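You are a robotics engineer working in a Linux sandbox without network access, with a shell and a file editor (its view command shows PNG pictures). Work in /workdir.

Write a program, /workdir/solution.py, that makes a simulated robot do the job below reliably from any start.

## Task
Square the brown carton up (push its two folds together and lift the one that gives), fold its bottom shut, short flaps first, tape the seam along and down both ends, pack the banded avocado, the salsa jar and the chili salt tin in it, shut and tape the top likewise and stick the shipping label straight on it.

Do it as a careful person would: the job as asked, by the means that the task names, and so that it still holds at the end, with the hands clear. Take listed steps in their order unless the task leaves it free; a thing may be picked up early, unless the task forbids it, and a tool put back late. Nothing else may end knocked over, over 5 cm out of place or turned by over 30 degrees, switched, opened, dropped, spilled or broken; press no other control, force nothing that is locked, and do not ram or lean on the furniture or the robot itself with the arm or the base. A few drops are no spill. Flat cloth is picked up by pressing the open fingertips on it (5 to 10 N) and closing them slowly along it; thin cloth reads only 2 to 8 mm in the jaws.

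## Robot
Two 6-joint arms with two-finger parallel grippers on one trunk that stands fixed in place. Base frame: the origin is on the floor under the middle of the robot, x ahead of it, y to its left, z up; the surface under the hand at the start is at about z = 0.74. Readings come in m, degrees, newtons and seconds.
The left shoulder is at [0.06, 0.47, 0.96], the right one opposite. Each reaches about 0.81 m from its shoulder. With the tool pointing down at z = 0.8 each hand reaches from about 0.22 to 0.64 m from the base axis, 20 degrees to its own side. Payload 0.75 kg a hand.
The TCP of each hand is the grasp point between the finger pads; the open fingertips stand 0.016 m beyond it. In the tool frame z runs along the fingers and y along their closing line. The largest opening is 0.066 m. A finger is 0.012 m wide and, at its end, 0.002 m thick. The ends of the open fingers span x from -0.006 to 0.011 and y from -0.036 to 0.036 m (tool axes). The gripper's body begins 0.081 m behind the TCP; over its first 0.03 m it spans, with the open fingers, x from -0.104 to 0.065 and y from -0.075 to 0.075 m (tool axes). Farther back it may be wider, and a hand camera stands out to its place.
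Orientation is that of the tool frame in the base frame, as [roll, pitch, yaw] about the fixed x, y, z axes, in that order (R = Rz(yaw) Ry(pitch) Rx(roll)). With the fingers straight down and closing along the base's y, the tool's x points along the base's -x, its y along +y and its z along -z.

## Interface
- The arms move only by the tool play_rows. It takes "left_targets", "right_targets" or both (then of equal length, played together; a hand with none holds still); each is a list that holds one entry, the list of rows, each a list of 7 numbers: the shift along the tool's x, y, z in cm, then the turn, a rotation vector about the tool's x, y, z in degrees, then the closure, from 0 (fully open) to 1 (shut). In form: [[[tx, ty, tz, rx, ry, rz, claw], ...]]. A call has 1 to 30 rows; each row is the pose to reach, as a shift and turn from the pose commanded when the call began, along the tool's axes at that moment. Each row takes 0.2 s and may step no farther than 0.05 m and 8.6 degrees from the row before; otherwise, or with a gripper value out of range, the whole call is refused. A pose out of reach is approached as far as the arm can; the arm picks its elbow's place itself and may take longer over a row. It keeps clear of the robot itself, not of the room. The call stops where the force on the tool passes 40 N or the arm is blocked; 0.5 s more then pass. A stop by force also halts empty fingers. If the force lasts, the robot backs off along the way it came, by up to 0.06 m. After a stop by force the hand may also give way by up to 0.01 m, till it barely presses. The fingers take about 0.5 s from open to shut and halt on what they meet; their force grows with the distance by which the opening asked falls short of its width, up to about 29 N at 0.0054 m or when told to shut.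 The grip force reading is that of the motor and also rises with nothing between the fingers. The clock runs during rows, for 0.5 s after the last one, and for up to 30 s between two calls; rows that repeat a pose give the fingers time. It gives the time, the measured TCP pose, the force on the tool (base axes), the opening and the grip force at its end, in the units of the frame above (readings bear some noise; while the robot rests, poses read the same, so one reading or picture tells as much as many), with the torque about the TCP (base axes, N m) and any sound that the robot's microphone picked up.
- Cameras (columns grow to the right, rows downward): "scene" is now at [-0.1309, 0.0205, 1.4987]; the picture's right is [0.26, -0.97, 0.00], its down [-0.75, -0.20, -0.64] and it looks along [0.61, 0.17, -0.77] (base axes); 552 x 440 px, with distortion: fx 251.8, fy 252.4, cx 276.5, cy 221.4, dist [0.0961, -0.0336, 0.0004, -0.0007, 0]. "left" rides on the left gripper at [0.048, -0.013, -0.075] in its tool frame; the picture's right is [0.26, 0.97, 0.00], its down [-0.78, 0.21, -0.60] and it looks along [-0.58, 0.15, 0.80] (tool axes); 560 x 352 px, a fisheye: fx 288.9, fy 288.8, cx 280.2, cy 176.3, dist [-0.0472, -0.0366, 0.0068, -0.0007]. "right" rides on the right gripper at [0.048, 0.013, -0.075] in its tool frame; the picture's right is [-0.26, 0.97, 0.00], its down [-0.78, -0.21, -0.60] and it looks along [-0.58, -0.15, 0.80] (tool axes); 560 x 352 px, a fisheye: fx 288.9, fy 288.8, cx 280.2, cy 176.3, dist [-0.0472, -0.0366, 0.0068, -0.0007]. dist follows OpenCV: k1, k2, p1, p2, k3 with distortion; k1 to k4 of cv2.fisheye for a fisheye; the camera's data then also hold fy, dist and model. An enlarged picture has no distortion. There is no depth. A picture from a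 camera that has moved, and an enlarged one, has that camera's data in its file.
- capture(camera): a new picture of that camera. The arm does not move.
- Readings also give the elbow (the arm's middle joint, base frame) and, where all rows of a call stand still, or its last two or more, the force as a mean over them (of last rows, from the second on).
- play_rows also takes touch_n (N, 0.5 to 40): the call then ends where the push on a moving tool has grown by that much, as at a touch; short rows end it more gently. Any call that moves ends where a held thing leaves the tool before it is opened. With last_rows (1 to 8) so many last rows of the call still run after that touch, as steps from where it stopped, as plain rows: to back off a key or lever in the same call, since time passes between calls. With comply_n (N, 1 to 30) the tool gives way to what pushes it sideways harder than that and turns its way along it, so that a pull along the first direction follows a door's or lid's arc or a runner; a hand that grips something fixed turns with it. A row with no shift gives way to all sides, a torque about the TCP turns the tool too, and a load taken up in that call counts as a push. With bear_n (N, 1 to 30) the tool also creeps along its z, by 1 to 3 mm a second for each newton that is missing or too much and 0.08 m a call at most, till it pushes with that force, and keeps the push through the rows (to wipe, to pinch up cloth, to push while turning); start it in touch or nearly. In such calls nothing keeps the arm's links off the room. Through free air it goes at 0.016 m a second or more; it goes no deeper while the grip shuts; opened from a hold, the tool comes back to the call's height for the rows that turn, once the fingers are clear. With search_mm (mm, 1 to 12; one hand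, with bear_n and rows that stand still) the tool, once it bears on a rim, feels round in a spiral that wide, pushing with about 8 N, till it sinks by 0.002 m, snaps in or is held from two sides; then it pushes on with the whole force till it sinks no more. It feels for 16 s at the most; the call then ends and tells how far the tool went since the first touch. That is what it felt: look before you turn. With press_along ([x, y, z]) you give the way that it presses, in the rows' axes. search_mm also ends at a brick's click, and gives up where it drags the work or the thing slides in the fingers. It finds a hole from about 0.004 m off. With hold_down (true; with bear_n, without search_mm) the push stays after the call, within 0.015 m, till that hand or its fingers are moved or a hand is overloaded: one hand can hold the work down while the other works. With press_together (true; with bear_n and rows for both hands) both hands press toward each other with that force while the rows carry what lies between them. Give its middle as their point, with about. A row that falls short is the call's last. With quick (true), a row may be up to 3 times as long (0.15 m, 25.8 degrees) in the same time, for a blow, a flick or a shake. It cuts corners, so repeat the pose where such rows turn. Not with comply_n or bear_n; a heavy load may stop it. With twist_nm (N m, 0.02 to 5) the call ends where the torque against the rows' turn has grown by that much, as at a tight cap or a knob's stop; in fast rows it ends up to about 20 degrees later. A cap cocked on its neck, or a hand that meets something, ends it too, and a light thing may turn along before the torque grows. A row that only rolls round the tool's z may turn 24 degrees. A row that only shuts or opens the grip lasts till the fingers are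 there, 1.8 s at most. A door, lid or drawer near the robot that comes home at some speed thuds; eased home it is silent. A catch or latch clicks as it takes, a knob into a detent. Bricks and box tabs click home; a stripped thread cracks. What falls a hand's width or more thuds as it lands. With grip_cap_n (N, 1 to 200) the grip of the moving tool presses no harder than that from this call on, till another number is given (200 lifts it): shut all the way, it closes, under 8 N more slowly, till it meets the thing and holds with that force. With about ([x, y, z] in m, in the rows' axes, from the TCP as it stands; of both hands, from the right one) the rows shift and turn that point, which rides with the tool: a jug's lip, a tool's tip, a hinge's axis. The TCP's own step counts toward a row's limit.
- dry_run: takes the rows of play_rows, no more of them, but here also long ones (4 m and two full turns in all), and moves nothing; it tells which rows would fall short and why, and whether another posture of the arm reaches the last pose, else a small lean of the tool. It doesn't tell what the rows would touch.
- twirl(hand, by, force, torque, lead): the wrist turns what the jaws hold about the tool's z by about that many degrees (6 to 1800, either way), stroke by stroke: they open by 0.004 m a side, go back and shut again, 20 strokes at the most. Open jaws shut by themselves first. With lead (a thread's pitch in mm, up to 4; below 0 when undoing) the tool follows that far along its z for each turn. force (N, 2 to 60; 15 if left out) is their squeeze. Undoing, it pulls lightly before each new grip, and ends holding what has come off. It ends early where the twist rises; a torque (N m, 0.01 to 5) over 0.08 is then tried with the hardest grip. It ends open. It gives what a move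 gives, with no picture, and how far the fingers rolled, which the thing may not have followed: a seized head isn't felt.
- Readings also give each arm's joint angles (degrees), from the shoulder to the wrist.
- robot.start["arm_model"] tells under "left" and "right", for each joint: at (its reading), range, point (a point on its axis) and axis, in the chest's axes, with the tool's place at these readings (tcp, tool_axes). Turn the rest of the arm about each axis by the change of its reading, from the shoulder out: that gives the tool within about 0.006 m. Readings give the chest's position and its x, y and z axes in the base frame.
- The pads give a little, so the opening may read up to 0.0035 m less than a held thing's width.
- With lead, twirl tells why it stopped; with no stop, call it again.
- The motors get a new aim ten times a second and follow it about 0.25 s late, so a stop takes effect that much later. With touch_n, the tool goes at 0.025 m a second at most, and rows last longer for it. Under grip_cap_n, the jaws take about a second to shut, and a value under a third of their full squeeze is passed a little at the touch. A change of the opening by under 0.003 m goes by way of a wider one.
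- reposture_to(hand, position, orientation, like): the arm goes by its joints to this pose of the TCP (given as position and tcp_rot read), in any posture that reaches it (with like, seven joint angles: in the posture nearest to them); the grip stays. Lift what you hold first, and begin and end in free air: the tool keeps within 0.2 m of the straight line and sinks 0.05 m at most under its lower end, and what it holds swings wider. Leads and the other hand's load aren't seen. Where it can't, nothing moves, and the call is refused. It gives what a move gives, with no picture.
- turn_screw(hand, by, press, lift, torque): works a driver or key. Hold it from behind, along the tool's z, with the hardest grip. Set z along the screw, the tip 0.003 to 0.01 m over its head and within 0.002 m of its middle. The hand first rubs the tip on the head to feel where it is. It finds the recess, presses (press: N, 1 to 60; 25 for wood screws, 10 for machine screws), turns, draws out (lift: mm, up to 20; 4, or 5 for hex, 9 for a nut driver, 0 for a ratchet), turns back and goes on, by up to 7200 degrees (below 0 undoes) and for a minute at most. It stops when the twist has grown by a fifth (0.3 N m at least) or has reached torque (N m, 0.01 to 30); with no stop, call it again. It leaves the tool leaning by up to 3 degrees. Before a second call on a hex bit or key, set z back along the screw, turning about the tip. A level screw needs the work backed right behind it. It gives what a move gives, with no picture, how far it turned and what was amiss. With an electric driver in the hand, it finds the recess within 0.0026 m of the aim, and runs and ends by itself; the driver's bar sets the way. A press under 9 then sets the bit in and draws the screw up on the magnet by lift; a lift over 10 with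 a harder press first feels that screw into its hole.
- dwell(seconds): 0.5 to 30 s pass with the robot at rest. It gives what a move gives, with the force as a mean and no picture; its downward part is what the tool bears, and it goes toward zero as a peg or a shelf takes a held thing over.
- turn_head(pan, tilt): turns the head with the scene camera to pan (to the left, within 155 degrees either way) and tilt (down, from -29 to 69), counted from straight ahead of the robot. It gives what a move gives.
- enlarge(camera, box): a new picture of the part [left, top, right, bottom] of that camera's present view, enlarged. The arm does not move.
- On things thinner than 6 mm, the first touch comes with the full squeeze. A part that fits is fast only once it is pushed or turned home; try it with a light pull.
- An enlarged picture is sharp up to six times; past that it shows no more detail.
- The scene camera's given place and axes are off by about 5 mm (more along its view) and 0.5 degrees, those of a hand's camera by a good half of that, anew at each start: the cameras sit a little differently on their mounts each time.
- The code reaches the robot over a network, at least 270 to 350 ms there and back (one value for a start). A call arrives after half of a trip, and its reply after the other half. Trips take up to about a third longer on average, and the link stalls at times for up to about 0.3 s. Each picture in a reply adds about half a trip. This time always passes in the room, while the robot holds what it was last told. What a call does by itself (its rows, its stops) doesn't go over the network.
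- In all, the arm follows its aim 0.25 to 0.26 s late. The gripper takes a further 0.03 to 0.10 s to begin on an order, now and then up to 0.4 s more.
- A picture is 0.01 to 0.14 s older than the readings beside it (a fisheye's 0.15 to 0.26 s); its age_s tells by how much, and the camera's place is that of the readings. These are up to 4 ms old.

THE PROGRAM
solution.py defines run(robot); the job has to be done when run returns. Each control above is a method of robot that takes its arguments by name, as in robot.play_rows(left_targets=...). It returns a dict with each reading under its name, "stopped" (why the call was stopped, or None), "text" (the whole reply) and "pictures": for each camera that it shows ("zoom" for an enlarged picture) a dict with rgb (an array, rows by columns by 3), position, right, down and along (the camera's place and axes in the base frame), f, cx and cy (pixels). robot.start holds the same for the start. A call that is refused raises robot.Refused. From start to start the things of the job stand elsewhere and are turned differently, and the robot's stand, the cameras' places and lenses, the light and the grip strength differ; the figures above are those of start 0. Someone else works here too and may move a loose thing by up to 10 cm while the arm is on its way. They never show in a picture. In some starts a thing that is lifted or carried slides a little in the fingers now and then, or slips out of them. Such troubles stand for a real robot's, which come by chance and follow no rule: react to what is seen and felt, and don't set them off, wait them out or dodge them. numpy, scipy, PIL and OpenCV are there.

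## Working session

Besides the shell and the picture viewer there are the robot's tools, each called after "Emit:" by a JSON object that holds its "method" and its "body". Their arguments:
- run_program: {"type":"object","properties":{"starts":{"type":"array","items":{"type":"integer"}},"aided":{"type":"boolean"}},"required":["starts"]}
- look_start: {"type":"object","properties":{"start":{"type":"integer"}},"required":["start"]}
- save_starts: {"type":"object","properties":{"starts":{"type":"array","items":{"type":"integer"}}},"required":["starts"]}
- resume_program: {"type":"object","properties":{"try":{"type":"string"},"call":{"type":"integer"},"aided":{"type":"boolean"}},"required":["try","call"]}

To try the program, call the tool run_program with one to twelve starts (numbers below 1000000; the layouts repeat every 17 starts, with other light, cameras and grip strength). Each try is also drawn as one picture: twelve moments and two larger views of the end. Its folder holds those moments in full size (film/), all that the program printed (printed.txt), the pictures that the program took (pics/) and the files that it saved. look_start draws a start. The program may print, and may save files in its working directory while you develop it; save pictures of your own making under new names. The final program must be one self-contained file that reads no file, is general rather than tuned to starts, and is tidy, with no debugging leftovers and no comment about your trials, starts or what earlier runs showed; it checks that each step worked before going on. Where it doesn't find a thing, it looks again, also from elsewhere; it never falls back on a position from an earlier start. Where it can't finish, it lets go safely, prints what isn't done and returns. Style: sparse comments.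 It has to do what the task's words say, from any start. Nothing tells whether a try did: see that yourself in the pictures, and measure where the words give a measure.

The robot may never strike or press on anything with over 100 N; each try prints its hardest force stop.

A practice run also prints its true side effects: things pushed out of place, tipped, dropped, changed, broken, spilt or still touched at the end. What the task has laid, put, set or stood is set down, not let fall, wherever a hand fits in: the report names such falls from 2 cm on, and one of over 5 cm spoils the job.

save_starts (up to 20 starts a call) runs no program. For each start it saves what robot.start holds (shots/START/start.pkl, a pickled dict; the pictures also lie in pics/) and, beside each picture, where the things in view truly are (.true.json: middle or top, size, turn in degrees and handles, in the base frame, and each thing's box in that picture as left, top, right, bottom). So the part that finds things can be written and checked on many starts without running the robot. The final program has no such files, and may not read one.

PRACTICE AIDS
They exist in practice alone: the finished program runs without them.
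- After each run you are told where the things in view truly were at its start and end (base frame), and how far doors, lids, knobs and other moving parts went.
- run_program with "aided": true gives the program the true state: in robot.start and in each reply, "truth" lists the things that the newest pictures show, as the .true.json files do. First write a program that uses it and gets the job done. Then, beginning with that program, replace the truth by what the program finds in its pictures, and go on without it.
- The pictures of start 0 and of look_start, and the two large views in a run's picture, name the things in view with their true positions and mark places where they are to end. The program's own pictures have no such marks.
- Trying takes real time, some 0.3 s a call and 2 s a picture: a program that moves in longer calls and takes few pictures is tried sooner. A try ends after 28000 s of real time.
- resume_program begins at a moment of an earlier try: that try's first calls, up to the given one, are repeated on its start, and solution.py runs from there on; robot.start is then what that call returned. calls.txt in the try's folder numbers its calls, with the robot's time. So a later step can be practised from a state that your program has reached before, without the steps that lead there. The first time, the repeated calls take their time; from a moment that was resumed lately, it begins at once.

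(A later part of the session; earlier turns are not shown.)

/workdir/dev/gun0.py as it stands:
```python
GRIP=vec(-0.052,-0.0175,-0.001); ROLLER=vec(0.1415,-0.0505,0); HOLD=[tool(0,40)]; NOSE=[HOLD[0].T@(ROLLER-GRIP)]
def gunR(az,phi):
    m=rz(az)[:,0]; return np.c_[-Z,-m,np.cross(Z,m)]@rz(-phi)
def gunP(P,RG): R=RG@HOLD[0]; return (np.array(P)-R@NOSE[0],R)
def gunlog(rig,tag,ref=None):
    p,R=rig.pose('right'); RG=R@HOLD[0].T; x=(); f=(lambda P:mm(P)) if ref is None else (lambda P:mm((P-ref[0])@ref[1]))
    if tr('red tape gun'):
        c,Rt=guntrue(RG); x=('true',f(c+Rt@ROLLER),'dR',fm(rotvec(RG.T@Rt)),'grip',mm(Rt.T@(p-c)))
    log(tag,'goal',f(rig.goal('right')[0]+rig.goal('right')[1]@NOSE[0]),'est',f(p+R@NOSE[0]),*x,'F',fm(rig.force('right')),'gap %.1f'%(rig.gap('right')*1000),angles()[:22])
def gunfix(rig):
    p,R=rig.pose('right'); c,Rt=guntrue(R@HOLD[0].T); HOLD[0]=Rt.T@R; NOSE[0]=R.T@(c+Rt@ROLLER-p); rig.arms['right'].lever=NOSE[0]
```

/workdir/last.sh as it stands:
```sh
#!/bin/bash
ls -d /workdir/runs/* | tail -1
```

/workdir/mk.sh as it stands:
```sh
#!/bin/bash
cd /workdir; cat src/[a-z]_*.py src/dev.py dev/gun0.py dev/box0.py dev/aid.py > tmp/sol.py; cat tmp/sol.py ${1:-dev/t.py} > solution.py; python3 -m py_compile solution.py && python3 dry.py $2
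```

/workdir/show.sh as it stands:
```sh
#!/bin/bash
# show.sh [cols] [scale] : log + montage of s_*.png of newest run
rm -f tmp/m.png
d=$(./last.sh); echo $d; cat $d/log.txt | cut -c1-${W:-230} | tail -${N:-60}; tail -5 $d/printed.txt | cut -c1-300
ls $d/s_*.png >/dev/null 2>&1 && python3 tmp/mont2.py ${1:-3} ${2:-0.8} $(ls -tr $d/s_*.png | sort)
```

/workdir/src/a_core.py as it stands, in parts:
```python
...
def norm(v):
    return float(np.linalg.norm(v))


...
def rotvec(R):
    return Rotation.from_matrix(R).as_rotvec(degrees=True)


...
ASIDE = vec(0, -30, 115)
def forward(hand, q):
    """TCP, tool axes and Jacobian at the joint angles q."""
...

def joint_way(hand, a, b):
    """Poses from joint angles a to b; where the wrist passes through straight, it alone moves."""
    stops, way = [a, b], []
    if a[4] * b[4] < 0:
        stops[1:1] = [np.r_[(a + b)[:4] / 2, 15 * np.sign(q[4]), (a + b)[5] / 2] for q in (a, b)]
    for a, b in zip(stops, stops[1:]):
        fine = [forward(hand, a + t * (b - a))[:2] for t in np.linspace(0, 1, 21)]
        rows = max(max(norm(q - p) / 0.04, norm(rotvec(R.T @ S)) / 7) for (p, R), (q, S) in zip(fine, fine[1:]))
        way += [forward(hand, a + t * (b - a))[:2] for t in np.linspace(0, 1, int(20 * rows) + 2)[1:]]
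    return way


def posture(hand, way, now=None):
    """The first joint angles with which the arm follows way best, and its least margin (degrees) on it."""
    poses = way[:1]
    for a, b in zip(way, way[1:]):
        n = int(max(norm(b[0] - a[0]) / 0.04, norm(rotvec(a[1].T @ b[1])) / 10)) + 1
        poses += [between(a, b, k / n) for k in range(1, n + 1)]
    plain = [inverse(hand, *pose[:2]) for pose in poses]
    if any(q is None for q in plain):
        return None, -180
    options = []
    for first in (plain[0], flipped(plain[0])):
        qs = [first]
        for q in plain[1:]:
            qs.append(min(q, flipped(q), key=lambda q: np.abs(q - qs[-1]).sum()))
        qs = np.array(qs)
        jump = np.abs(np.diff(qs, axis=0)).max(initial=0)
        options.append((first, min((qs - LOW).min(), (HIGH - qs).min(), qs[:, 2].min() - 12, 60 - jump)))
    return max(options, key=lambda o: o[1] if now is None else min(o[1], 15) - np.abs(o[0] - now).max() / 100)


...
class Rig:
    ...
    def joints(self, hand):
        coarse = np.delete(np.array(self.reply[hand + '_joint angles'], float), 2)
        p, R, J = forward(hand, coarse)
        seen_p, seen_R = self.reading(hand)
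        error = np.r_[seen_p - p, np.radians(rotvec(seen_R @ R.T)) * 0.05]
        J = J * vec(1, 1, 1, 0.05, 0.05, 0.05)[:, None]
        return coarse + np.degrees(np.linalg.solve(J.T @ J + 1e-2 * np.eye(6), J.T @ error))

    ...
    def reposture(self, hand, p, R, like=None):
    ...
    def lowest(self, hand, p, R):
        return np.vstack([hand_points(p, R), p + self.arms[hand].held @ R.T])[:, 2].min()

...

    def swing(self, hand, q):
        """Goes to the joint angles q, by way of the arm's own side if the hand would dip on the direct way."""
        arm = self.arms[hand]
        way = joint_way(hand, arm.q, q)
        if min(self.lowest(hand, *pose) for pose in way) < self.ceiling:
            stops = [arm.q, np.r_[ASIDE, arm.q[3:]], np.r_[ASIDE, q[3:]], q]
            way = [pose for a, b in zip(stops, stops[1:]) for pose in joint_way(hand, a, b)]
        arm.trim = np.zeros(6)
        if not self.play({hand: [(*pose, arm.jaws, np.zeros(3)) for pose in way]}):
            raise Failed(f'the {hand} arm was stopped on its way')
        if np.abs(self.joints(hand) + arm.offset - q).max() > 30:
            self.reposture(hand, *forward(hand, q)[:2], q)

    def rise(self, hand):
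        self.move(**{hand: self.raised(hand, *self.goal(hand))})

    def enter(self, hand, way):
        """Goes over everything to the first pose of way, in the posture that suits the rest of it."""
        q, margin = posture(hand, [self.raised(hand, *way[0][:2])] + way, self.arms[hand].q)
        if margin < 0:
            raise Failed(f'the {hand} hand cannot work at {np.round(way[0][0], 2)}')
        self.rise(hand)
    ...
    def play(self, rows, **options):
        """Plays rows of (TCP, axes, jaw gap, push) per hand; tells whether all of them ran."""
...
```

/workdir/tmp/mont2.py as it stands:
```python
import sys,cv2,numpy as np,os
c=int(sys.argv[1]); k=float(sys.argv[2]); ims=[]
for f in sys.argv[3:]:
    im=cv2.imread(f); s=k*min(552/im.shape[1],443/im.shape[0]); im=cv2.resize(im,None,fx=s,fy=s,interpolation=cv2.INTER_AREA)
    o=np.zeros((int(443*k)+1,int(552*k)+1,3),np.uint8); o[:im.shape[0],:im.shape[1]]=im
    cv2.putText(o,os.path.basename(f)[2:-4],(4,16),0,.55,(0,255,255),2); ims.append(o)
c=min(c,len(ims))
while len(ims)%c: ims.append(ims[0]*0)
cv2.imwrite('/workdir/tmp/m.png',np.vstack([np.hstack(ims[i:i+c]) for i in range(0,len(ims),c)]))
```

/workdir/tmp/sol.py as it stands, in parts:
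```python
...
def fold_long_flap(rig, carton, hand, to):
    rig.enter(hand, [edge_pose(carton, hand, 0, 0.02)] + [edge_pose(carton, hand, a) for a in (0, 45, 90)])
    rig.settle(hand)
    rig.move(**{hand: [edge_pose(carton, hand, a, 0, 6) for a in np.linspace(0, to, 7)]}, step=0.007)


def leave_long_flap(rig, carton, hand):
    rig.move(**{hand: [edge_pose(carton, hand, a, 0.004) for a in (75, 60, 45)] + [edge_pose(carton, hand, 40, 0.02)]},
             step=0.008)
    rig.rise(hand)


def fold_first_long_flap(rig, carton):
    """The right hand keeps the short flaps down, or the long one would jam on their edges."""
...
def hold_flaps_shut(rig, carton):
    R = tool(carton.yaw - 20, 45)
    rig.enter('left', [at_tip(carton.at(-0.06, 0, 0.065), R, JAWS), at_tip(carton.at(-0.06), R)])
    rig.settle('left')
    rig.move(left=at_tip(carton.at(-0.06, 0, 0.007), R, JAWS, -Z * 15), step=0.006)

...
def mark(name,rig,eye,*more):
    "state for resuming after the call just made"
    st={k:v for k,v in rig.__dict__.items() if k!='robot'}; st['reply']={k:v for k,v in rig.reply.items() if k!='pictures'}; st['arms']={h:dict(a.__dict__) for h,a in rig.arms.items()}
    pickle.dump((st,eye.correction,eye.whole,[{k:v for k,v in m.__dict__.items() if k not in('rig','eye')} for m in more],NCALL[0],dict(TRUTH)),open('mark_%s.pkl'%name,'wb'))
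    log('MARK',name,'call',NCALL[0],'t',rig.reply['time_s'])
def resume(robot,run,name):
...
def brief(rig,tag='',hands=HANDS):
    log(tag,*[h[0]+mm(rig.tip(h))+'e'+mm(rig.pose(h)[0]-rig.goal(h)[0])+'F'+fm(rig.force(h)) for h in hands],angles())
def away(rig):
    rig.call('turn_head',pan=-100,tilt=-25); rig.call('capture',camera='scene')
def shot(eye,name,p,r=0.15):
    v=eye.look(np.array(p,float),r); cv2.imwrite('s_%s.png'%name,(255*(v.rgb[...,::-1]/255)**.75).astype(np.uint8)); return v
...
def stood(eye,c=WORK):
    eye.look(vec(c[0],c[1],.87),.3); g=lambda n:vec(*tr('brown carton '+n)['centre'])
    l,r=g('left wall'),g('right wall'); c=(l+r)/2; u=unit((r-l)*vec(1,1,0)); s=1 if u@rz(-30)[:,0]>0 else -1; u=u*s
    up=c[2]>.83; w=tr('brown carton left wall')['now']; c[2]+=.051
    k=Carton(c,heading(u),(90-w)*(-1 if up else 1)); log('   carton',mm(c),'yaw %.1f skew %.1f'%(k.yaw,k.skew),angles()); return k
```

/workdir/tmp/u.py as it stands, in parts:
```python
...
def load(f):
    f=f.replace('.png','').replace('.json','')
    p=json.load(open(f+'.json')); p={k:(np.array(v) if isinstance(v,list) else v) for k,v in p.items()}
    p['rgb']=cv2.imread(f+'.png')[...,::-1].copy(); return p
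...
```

```bash
cd /workdir; python3 - <<'E'
s=open('src/a_core.py').read()
a=s.index('def joint_way'); b=s.index('def posture')
s=s[:a]+'''def joint_way(hand, a, b):
    """Poses on the straight way between the joint angles a and b."""
    fine = [forward(hand, a + t * (b - a))[:2] for t in np.linspace(0, 1, 21)]
    rows = max(max(norm(q - p) / 0.04, norm(rotvec(R.T @ S)) / 7) for (p, R), (q, S) in zip(fine, fine[1:]))
    return [forward(hand, a + t * (b - a))[:2] for t in np.linspace(0, 1, int(20 * rows) + 2)[1:]]


'''+s[b:]
a=s.index('    def swing'); b=s.index('    def rise')
s=s[:a]+'''    def swing(self, hand, q):
        """Goes to the joint angles q, by way of the arm's own side if the hand would dip on the direct way."""
        arm, stops = self.arms[hand], [q]
        if min(self.lowest(hand, *pose) for pose in joint_way(hand, arm.q, q)) < self.ceiling:
            stops = [np.r_[ASIDE, arm.q[3:]], np.r_[ASIDE, q[3:]], q]
        arm.trim = np.zeros(6)
        for stop in stops:
            if arm.q[4] * stop[4] < 0:
                straight = arm.q + (stop - arm.q) * arm.q[4] / (arm.q[4] - stop[4])
                before, after = (np.r_[straight[:4], 15 * np.sign(a[4]), straight[5]] for a in (arm.q, stop))
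                self.follow(hand, before)
                self.reposture(hand, *forward(hand, after)[:2], after)
            self.follow(hand, stop)

    def follow(self, hand, q):
        arm = self.arms[hand]
        self.play({hand: [(*pose, arm.jaws, np.zeros(3)) for pose in joint_way(hand, arm.q, q)]})
        if np.abs(self.joints(hand) + arm.offset - q).max() > 12:
            self.reposture(hand, *forward(hand, q)[:2], q)

'''+s[b:]
open('src/a_core.py','w').write(s)
E
cat > dev/t.py <<'E'
def run(robot):
    rig,eye,_=resume(robot,'053_start0','short'); k=stood(eye)
    fold_first_long_flap(rig,k); k=stood(eye)
    fold_long_flap(rig,k,'right',90); leave_long_flap(rig,k,'right'); k=stood(eye); mark('long',rig,eye)
    hold_flaps_shut(rig,k); shot(eye,'a',k.centre,.2); k=stood(eye); brief(rig,'hold'); mark('held',rig,eye)
    away(rig)
E
./mk.sh dev/t.py
```

```text
calls 186
```

Emit:
{"method": "resume_program", "body": {"try": "053_start0", "call": 151, "aided": true}}

```text
start 0: the program ran to its end; ended at 360 s after 40 calls; force stops 0; side effects: gk carton back bottom is still touched; gk carton front bottom is still touched; picture: runs/054_start0/film.png
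truly, at the start (base frame, m): brown carton middle [0.363, -0.065, 0.742], turned -89.0 degrees; banded avocado middle [0.316, 0.183, 0.772], turned -86.0 degrees; brown carton inside top [0.318, -0.066, 0.813], turned -89.0 degrees; salsa jar middle [0.383, 0.24, 0.778], turned -86.0 degrees; chili salt tin middle [0.388, 0.15, 0.761], turned -86.0 degrees; shipping label middle [0.534, 0.18, 0.815], turned -113.0 degrees; brown carton left wall middle [0.362, -0.035, 0.748], turned to 2.0 degrees (shut 90.0, open 0.0); brown carton left bottom flap middle [0.279, -0.037, 0.748], turned to 0.0 degrees (shut 90.0, open 0.0); brown carton front bottom flap middle [0.276, -0.067, 0.742], turned to 0.0 degrees (shut 90.0, open 0.0); brown carton left top flap middle [0.444, -0.033, 0.748], turned to 0.0 degrees (shut 90.0, open 0.0); brown carton front top flap middle [0.449, -0.063, 0.742], turned to 0.0 degrees (shut 90.0, open 0.0); brown carton back wall middle [0.366, -0.205, 0.751], turned to 178.0 degrees (shut 90.0, open 0.0); brown carton back bottom flap middle [0.279, -0.207, 0.751], turned to 0.0 degrees (shut 90.0, open 0.0); brown carton back top flap middle [0.452, -0.203, 0.751], turned to 0.0 degrees (shut 90.0, open 0.0); goods tray middle [0.352, 0.193, 0.746], turned -86.0 degrees; label feeder middle [0.558, 0.17, 0.777], turned -113.0 degrees
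truly, at the end (base frame, m): brown carton middle [0.358, -0.208, 0.861], turned -38.0 degrees; banded avocado middle [0.316, 0.183, 0.772], turned -86.0 degrees; brown carton inside top [0.402, -0.151, 0.906], turned -38.0 degrees; salsa jar middle [0.383, 0.24, 0.778], turned -86.0 degrees; chili salt tin middle [0.388, 0.15, 0.761], turned -86.0 degrees; shipping label middle [0.534, 0.18, 0.815], turned -113.0 degrees; brown carton left bottom flap middle [0.35, -0.11, 0.908], turned to 90.0 degrees (shut 90.0, open 0.0); brown carton left wall middle [0.323, -0.088, 0.861], turned to 89.7 degrees (shut 90.0, open 0.0); brown carton front bottom flap middle [0.38, -0.18, 0.912], turned to 90.1 degrees (shut 90.0, open 0.0); brown carton back bottom flap middle [0.425, -0.123, 0.912], turned to 90.3 degrees (shut 90.0, open 0.0); brown carton back wall middle [0.447, -0.095, 0.861], turned to 90.3 degrees (shut 90.0, open 0.0); brown carton right bottom flap middle [0.454, -0.192, 0.908], turned to 90.0 degrees (shut 90.0, open 0.0); brown carton left top flap middle [0.323, -0.088, 0.779], turned to 0.0 degrees (shut 90.0, open 0.0); brown carton front top flap middle [0.358, -0.207, 0.775], turned to 0.8 degrees (shut 90.0, open 0.0); brown carton back top flap middle [0.447, -0.096, 0.775], turned to 1.2 degrees (shut 90.0, open 0.0); brown carton right wall middle [0.482, -0.214, 0.861], turned to 89.7 degrees (shut 90.0, open 0.0)
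truly, parts that move: brown carton left wall turns from 90 (shut) to 0 (open) degrees: 2 at the start, 2 to 89.8 on the way, 89.7 at the end; brown carton left bottom flap turns from 90 (shut) to 0 (open) degrees: 0 at the start, 0 to 124.1 on the way, 90 at the end; brown carton front bottom flap turns from 90 (shut) to 0 (open) degrees: 0 at the start, -6.7 to 90.1 on the way, 90.1 at the end; brown carton left top flap turns from 90 (shut) to 0 (open) degrees: 0 at the start, 0 to 0 on the way, 0 at the end; brown carton front top flap turns from 90 (shut) to 0 (open) degrees: 0 at the start, -0.9 to 6.8 on the way, 0.8 at the end; brown carton back wall turns from 90 (shut) to 0 (open) degrees: 178 at the start, 90.2 to 178 on the way, 90.3 at the end; brown carton back bottom flap turns from 90 (shut) to 0 (open) degrees: 0 at the start, -11.9 to 90.3 on the way, 90.3 at the end; brown carton back top flap turns from 90 (shut) to 0 (open) degrees: 0 at the start, -0.3 to 3.7 on the way, 1.2 at the end
```

```bash
cd /workdir; ./show.sh 4 0.9
```

```text
/workdir/runs/054_start0
   carton (408,-156,912) yaw -35.8 skew -2.8 C(363,-213,861) y-36 t90 rb=80 lb=74 kb=-4 w=87 kt=2
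   carton (409,-146,912) yaw -38.2 skew -2.8 C(362,-201,861) y-38 t90 kb=44 lb=83 rb=89 w=87
   carton (402,-152,912) yaw -38.6 skew -0.5 C(357,-207,861) y-38 t90 fb=44 kb=39 lb=86 rb=86 w=90
MARK long call 178 t 338.8
   carton (402,-152,912) yaw -38.6 skew -0.3 C(358,-208,861) y-38 t90 lb=90 w=90 fb=90 kb=90 rb=90
hold l(351,-116,919)e(-4,-2,0)F(-2,1,21) r(406,-151,1032)e(1,-0,6)F(2,2,-2) C(358,-208,861) y-38 t90 lb=90 w=90 fb=90 kb=90 rb=90
MARK held call 189 t 355.4
```

```bash
cd /workdir
for r in 048 049; do echo "#### $r"; sed -n '/^def run/,$p' runs/${r}_start0/solution.py; cut -c1-190 runs/${r}_start0/log.txt; done; ls runs/049_start0 runs/023* runs/024*|head -60; grep -n GUNPTS runs/049_start0/solution.py | head -3
```

```text
#### 048
def run(robot):
    rig,eye,_=resume(robot,'046_start0','gun'); c,u,v=truebox(); u=unit(u*vec(1,1,0)); m=-u; az=heading(m); top=c+Z*.0545; E=top+u*.1035; log(E,az)
    rig.arms['right'].lever=HOLD[0].T@(ROLLER-GRIP)
    def g(P,a,F=np.zeros(3)): return (*gunP(P,gunR(az,a)),0,F)
    def look(n): shot(eye,n,E-Z*.01,.13); gunlog(rig,n)
    r=.012; W=E-Z*.055+u*r; A=20
    rig.ceiling=.93; rig.arms['right'].held=GUNPTS
    rig.enter('right',[g(W+u*.04+Z*.1,A),g(W+u*.04,A),g(W,A),g(top+Z*r,A)]); rig.move(right=g(W+u*.015,A)); rig.settle('right'); look('a')
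    rig.move(right=g(W,A,m*5),step=.004); look('b')
    rig.move(right=g(E+u*r,A,m*5),step=.008); look('c')
    rig.move(right=[g(E+(u*cos(a)+Z*sin(a))*r,A,-(u*cos(a)+Z*sin(a))*5) for a in(30,60,90)],step=.004)
    rig.move(right=g(E+Z*r+m*.07,A,-Z*6),step=.008); look('d'); mark('mid',rig,eye)
    rig.move(right=g(E+Z*(r+.04)+m*.07,0),step=.008); look('e'); handshot(rig,'left','f')
    away(rig)
[ 0.3104 -0.2437  0.9155] 71.65415807182107
a roller (302,-272,858) F (-1,-0,1) gap 21.8 true (283,-267,851) dR (-5,-3,1) grip (-59,-17,-7) C(275,-122,861) y-109 t90 lb=90 w=89 fb=90 kb=90 rb=90
b roller (305,-252,860) F (-4,-7,-7) gap 21.8 true (287,-250,853) dR (-4,-3,1) grip (-57,-17,-7) C(275,-122,861) y-109 t90 lb=90 w=89 fb=90 kb=90 rb=90
c roller (305,-252,919) F (1,-2,-10) gap 21.8 true (292,-250,911) dR (-2,-2,1) grip (-58,-17,-7) C(275,-122,861) y-109 t90 lb=90 w=89 fb=90 kb=90 rb=90
   #242 heard: rip
d roller (324,-208,904) F (-4,-13,-8) gap 26.2 true (283,-250,884) dR (-9,-6,15) grip (-60,-16,-7) C(275,-122,861) y-109 t90 lb=90 w=89 fb=90 kb=90 rb=90
MARK mid call 243 t 436.0
e roller (334,-177,966) F (-2,-8,-8) gap 21.8 true (316,-172,955) dR (-1,-3,1) grip (-63,-16,-9) C(275,-122,861) y-109 t90 lb=90 w=89 fb=90 kb=90 rb=90
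#### 049
def run(robot):
    rig,eye,_=resume(robot,'046_start0','gun'); c,u,v=truebox(); u=unit(u*vec(1,1,0)); m=-u; az=heading(m); top=c+Z*.0545; E=top+u*.1035; log(E,az); ref=(E,np.c_[m,np.cross(Z,m),Z])
    def g(P,a,F=np.zeros(3)): return (*gunP(P,gunR(az,a)),0,F)
    def look(n,pic=True):
        shot(eye,n,E+m*.04+Z*.02,.085) if pic else None
        eye.look(E+Z*.1,.2); gunlog(rig,n,ref)
    r=.012; A=15; P=E+Z*r+m*.01
    rig.ceiling=.93; rig.arms['right'].held=GUNPTS
    rig.enter('right',[g(P+Z*.03,A),g(P,A)]); rig.settle('right'); look('0',0)
    if not DRY: gunfix(rig)
    rig.move(right=g(P+Z*.01,A)); rig.settle('right'); look('a'); pickle.dump((HOLD,NOSE),open('G.pkl','wb')); mark('over',rig,eye)
    rig.move(right=g(P,A,-Z*8),step=.004); look('b')
    rig.move(right=g(P+m*.05,A,-Z*8),step=.008); look('c')
    rig.move(right=g(P+m*.07+Z*.015,0),step=.008); look('d')
    rig.move(right=g(P+m*.08,0,-Z*8),step=.008); look('e')
    rig.move(right=g(P+m*.08+Z*.03,30),step=.008); look('f')
    away(rig)
[ 0.3104 -0.2437  0.9155] 71.65415807182107
0 goal (10,-0,42) est (10,-0,43) true (11,13,37) dR (-2,-2,1) grip (-58,-17,-6) F (3,1,-10) gap 21.8 C(275,-122,861) y-109 
a goal (10,-0,22) est (9,-0,23) true (7,11,23) dR (-6,-2,0) grip (-58,-16,-7) F (1,0,-10) gap 21.8 C(275,-122,861) y-109 
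MARK over call 243 t 430.8
   #244 heard: rip
b goal (10,-0,12) est (8,-0,9) true (12,-3,11) dR (3,0,-1) grip (-58,-18,-6) F (-1,1,8) gap 22.0 C(275,-122,861) y-109 
   #247 heard: rip
c goal (60,-0,12) est (57,-1,8) true (62,-3,11) dR (3,0,-2) grip (-57,-17,-7) F (-4,-6,1) gap 22.0 C(275,-122,861) y-109 
d goal (80,-0,27) est (82,-1,28) true (84,1,28) dR (-0,-0,-0) grip (-57,-16,-7) F (-3,-8,-9) gap 21.8 C(275,-122,861) y-109 
   #253 heard: rip
e goal (90,-0,12) est (87,2,10) true (89,5,10) dR (-0,-1,-0) grip (-57,-16,-7) F (-1,-2,9) gap 21.8 C(275,-122,861) y-109 
f goal (90,-0,42) est (90,2,44) true (90,3,43) dR (1,-1,-0) grip (-58,-18,-6) F (2,8,0) gap 21.8 C(275,-122,861) y-109 
runs/023_start11:
D.pkl
calls.txt
film
film.png
hist.pkl
log.txt
mark_cal.pkl
pics
printed.txt
solution.py

runs/023_start4:
D.pkl
calls.txt
film
film.png
hist.pkl
log.txt
mark_cal.pkl
pics
printed.txt
solution.py

runs/024_start4:
calls.txt
film
film.png
hist.pkl
log.txt
mark_cal.pkl
mark_gun.pkl
pics
printed.txt
s_a.png
s_b.png
s_c.png
s_d.png
solution.py

runs/049_start0:
G.pkl
calls.txt
film
film.png
hist.pkl
log.txt
mark_over.pkl
pics
printed.txt
s_a.png
s_b.png
s_c.png
s_d.png
s_e.png
s_f.png
solution.py
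611:GUNPTS=(block((-153,-33),(-28,-6),(-18,18)).tolist()+block((-20,88),(-47,62),(-29,29)).tolist()+block((153,),(-62,-25),(-29,29)).tolist()-GRIP)@HOLD[0]
655:    rig.ceiling=.93; rig.arms['right'].held=GUNPTS
```

```bash
cd /workdir; python3 tmp/mont2.py 3 0.8 runs/049_start0/s_b.png runs/049_start0/s_c.png runs/049_start0/s_d.png runs/049_start0/s_e.png runs/049_start0/s_f.png runs/024_start4/s_a.png; ls tmp | head -100
```

```text
a.png
b.png
c1.py
c2.py
c3.py
c4.py
design.py
fiterr.py
g1.py
g2.py
g2h.py
g3.py
g4.py
g5.py
g6.py
h.py
h1.py
k.py
lay.png
lay.py
m.png
mont.py
mont2.py
off.py
ov.py
q1.py
q2.py
s1.py
sol.py
tt.py
u.py
```

View /workdir/tmp/m.png

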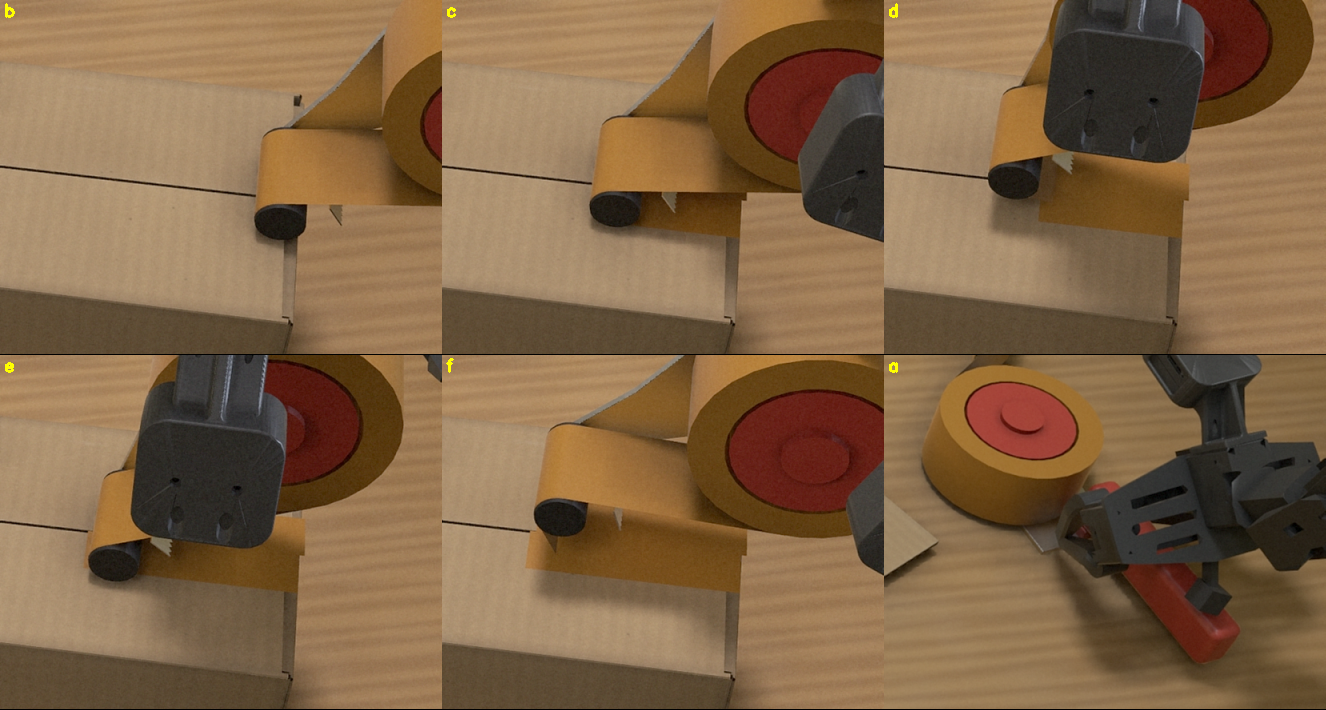

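```bash
cd /workdir; ls shots | head -30; python3 - <<'E'
import json,glob
for s in range(17):
    T={}
    for f in glob.glob(f'shots/{s}/**/*.true.json',recursive=True):
        d=json.load(open(f)); d=d if isinstance(d,list) else d.get('things',d)
        for t in d: T[t['name']]=t
    print(s,*['%s(%.2f,%.2f|%.0f)'%(k,*T[n]['centre'][:2],T[n]['yaw']) if n in T else k+'-' for k,n in(('C','brown carton'),('G','red tape gun'),('T','goods tray'),('F','label feeder'),('L','shipping label'),('a','banded avocado'),('j','salsa jar'),('t','chili salt tin'))])
print(T.keys())
E
```

```text
0
1
10
11
12
13
14
15
16
2
3
4
5
6
7
8
9
0 C(0.36,-0.07|-89) G- T(0.35,0.19|-86) F(0.56,0.17|-113) L(0.53,0.18|-113) a(0.32,0.18|-86) j(0.38,0.24|-86) t(0.39,0.15|-86)
1 C(0.37,-0.21|-81) G- T(0.41,0.04|-87) F(0.61,0.01|-106) L(0.58,0.02|-106) a(0.37,0.03|-87) j(0.44,0.09|-87) t(0.44,-0.00|-87)
2 C(0.38,-0.04|-72) G- T(0.40,0.21|-95) F(0.58,0.14|-108) L(0.56,0.14|-108) a(0.37,0.21|-95) j(0.44,0.25|-95) t(0.43,0.16|-95)
3 C(0.42,-0.01|-86) G- T(0.43,0.22|-7) F(0.64,0.23|-94) L(0.61,0.23|-94) a(0.43,0.18|-7) j(0.39,0.26|-7) t(0.47,0.25|-7)
4 C(0.42,-0.20|-65) G- T(0.39,0.16|-94) F(0.58,0.04|-82) L(0.55,0.04|-82) a(0.35,0.15|-94) j(0.43,0.20|-94) t(0.42,0.11|-94)
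5 C- G(0.50,-0.59|16) T(0.41,0.06|-103) F(0.61,0.07|-103) L(0.58,0.07|-103) a(0.37,0.06|-103) j(0.45,0.10|-103) t(0.43,0.01|-103)
6 C(0.39,-0.11|-107) G- T(0.37,0.13|-97) F(0.56,0.15|-115) L(0.54,0.16|-115) a(0.33,0.13|-97) j(0.41,0.17|-97) t(0.40,0.09|-97)
7 C- G- T(0.35,0.08|105) F(0.58,0.02|-75) L(0.55,0.01|-75) a(0.39,0.10|105) j(0.33,0.03|105) t(0.31,0.12|105)
8 C(0.44,-0.14|-91) G- T(0.37,0.08|-15) F(0.59,0.08|-93) L(0.56,0.08|-93) a(0.37,0.05|-15) j(0.34,0.13|-15) t(0.42,0.10|-15)
9 C(0.38,-0.19|-82) G- T(0.33,0.09|-113) F(0.53,0.03|-90) L(0.50,0.03|-90) a(0.30,0.10|-113) j(0.38,0.12|-113) t(0.35,0.04|-113)
10 C(0.38,-0.23|-97) G- T(0.35,0.10|-101) F(0.56,0.01|-71) L(0.53,0.00|-71) a(0.31,0.10|-101) j(0.39,0.14|-101) t(0.37,0.05|-101)
11 C(0.36,-0.07|-108) G- T(0.32,0.26|-88) F(0.55,0.16|-79) L(0.53,0.15|-79) a(0.28,0.25|-88) j(0.35,0.30|-88) t(0.35,0.21|-88)
12 C(0.41,-0.12|-90) G- T(0.34,0.08|0) F(0.57,0.09|-118) L(0.54,0.10|-118) a(0.35,0.04|0) j(0.30,0.11|0) t(0.39,0.11|0)
13 C(0.50,-0.16|-67) G- T(0.42,0.11|-83) F(0.61,0.11|-114) L(0.59,0.12|-114) a(0.39,0.10|-83) j(0.45,0.16|-83) t(0.46,0.07|-83)
14 C- G(0.44,-0.36|18) T(0.38,0.31|-95) F(0.59,0.20|-98) L(0.56,0.21|-98) a(0.35,0.31|-95) j(0.42,0.35|-95) t(0.41,0.26|-95)
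15 C(0.38,-0.20|-79) G- T(0.34,0.10|-99) F(0.52,0.01|-85) L(0.50,0.01|-85) a(0.30,0.10|-99) j(0.38,0.14|-99) t(0.37,0.05|-99)
16 C(0.37,-0.20|-100) G- T(0.47,0.15|179) F(0.56,-0.03|-117) L(0.54,-0.02|-117) a(0.47,0.19|179) j(0.52,0.12|179) t(0.43,0.12|179)
dict_keys(['brown carton', 'banded avocado', 'brown carton inside', 'salsa jar', 'chili salt tin', 'shipping label', 'brown carton left wall', 'brown carton left bottom flap', 'goods tray', 'brown carton left top flap', 'brown carton front bottom flap', 'brown carton front top flap', 'brown carton back wall', 'label feeder', 'brown carton back bottom flap', 'brown carton back top flap'])
```

```bash
cd /workdir; python3 - <<'E'
import pickle,glob
seen={}
for f in sorted(glob.glob('runs/*/D.pkl')):
    try:
        D=pickle.load(open(f,'rb')); T=D[1]; s=int(f.split('start')[1].split('/')[0])
        if 'red tape gun' in T: seen[s]=(f,T['red tape gun']['centre'],T['red tape gun']['yaw'])
    except Exception as e: pass
for s in sorted(seen): print(s,*seen[s])
E
ls runs | tr '\n' ' '; cat tmp/lay.py | head -30
```

```text
0 runs/030_start0/D.pkl [0.467, -0.441, 0.769] -10.0
1 runs/030_start1/D.pkl [0.432, -0.532, 0.769] 11.0
2 runs/030_start2/D.pkl [0.472, -0.421, 0.769] 12.0
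3 runs/030_start3/D.pkl [0.491, -0.37, 0.769] 11.0
4 runs/030_start4/D.pkl [0.436, -0.556, 0.769] 8.0
5 runs/030_start5/D.pkl [0.497, -0.593, 0.769] 16.0
6 runs/030_start6/D.pkl [0.447, -0.459, 0.769] 16.0
7 runs/030_start7/D.pkl [0.427, -0.574, 0.769] 16.0
8 runs/030_start8/D.pkl [0.465, -0.489, 0.769] 8.0
11 runs/023_start11/D.pkl [0.395, -0.406, 0.769] 26.0
002_start0 003_start0 004_start0 005_start0 006_start0 007_start0 008_start0 009_start0 010_start0 011_start4 012_start4 013_start11 014_start11 015_start11 016_start4 017_start4 018_start4 019_start4 020_start4 021_start11 021_start4 022_start4 023_start11 023_start4 024_start4 025_start4 026_start4 027_start4 028_start4 029_start4 030_start0 030_start1 030_start2 030_start3 030_start4 030_start5 030_start6 030_start7 030_start8 031_start0 032_start0 033_start0 034_start0 035_start0 036_start3 037_start0 038_start0 039_start0 040_start0 041_start0 042_start0 043_start0 044_start0 045_start0 046_start0 047_start0 048_start0 049_start0 050_start0 051_start0 052_start0 053_start0 054_start0 import json,glob,cv2,numpy as np,sys
sys.path.insert(0,'dev')
from lib0 import Rz
S=330
def px(p): return (int((0.42-p[1])*S),int((0.86-p[0])*S))
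ims=[]
for s in range(17):
    T={}
    for f in glob.glob(f'shots/{s}/pics/*.true.json'):
        for t in json.load(open(f))['things']: T[t['name']]=t
    im=np.full((int(.72*S),int(1.2*S),3),255,np.uint8)
    def box(c,sz,yaw,col,off=(0,0)):
        R=Rz(yaw)[:2,:2]; P=[np.array(c[:2])+R@(np.array([a*sz[0]/2,b*sz[1]/2])+off) for a,b in((1,1),(1,-1),(-1,-1),(-1,1))]
        cv2.polylines(im,[np.array([px(p) for p in P])],True,col,1)
    for x in np.arange(.2,.85,.1): cv2.line(im,px((x,1)),px((x,-1)),(235,235,235))
    for y in np.arange(-.7,.45,.1): cv2.line(im,px((0,y)),px((1,y)),(235,235,235) if abs(y)>.01 else (190,190,190))
    for sy in(.47,-.47): cv2.circle(im,px((.06,sy)),int(.59*S),(200,230,200))
    for n,t in T.items():
        if n=='brown carton': box(t['centre'],(.34,.24),t['yaw'],(0,90,160),(.07,0)); box(t['centre'],(.14,.101),t['yaw'],(0,90,160),(-.03,0))
        elif 'carton' in n and 'size' not in t or 'inside' in n: continue
        elif 'gun' in n:
            R=Rz(t['yaw'])[:2,:2]; c=np.array(t['centre'][:2])
            cv2.circle(im,px(c+R@[.0335,.0075]),int(.055*S),(0,0,220)); cv2.circle(im,px(c+R@[.1415,-.0505]),int(.012*S),(0,0,0)); box(c,(.12,.022),t['yaw'],(0,0,220),(-.093,-.0175))
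        elif 'size' in t: box(t['centre'],t['size'],t['yaw'],(0,140,0) if 'avo' in n else (200,0,0) if 'jar' in n else (80,80,80))
    cv2.putText(im,str(s),(5,18),0,.6,(0,0,0)); cv2.rectangle(im,(0,0),(im.shape[1]-1,im.shape[0]-1),(0,0,0))
    ims.append(im)
while len(ims)%4: ims.append(ims[0]*0)
cv2.imwrite('tmp/lay.png',np.vstack([np.hstack(ims[i:i+4]) for i in range(0,len(ims),4)]))
print(T.keys())
```

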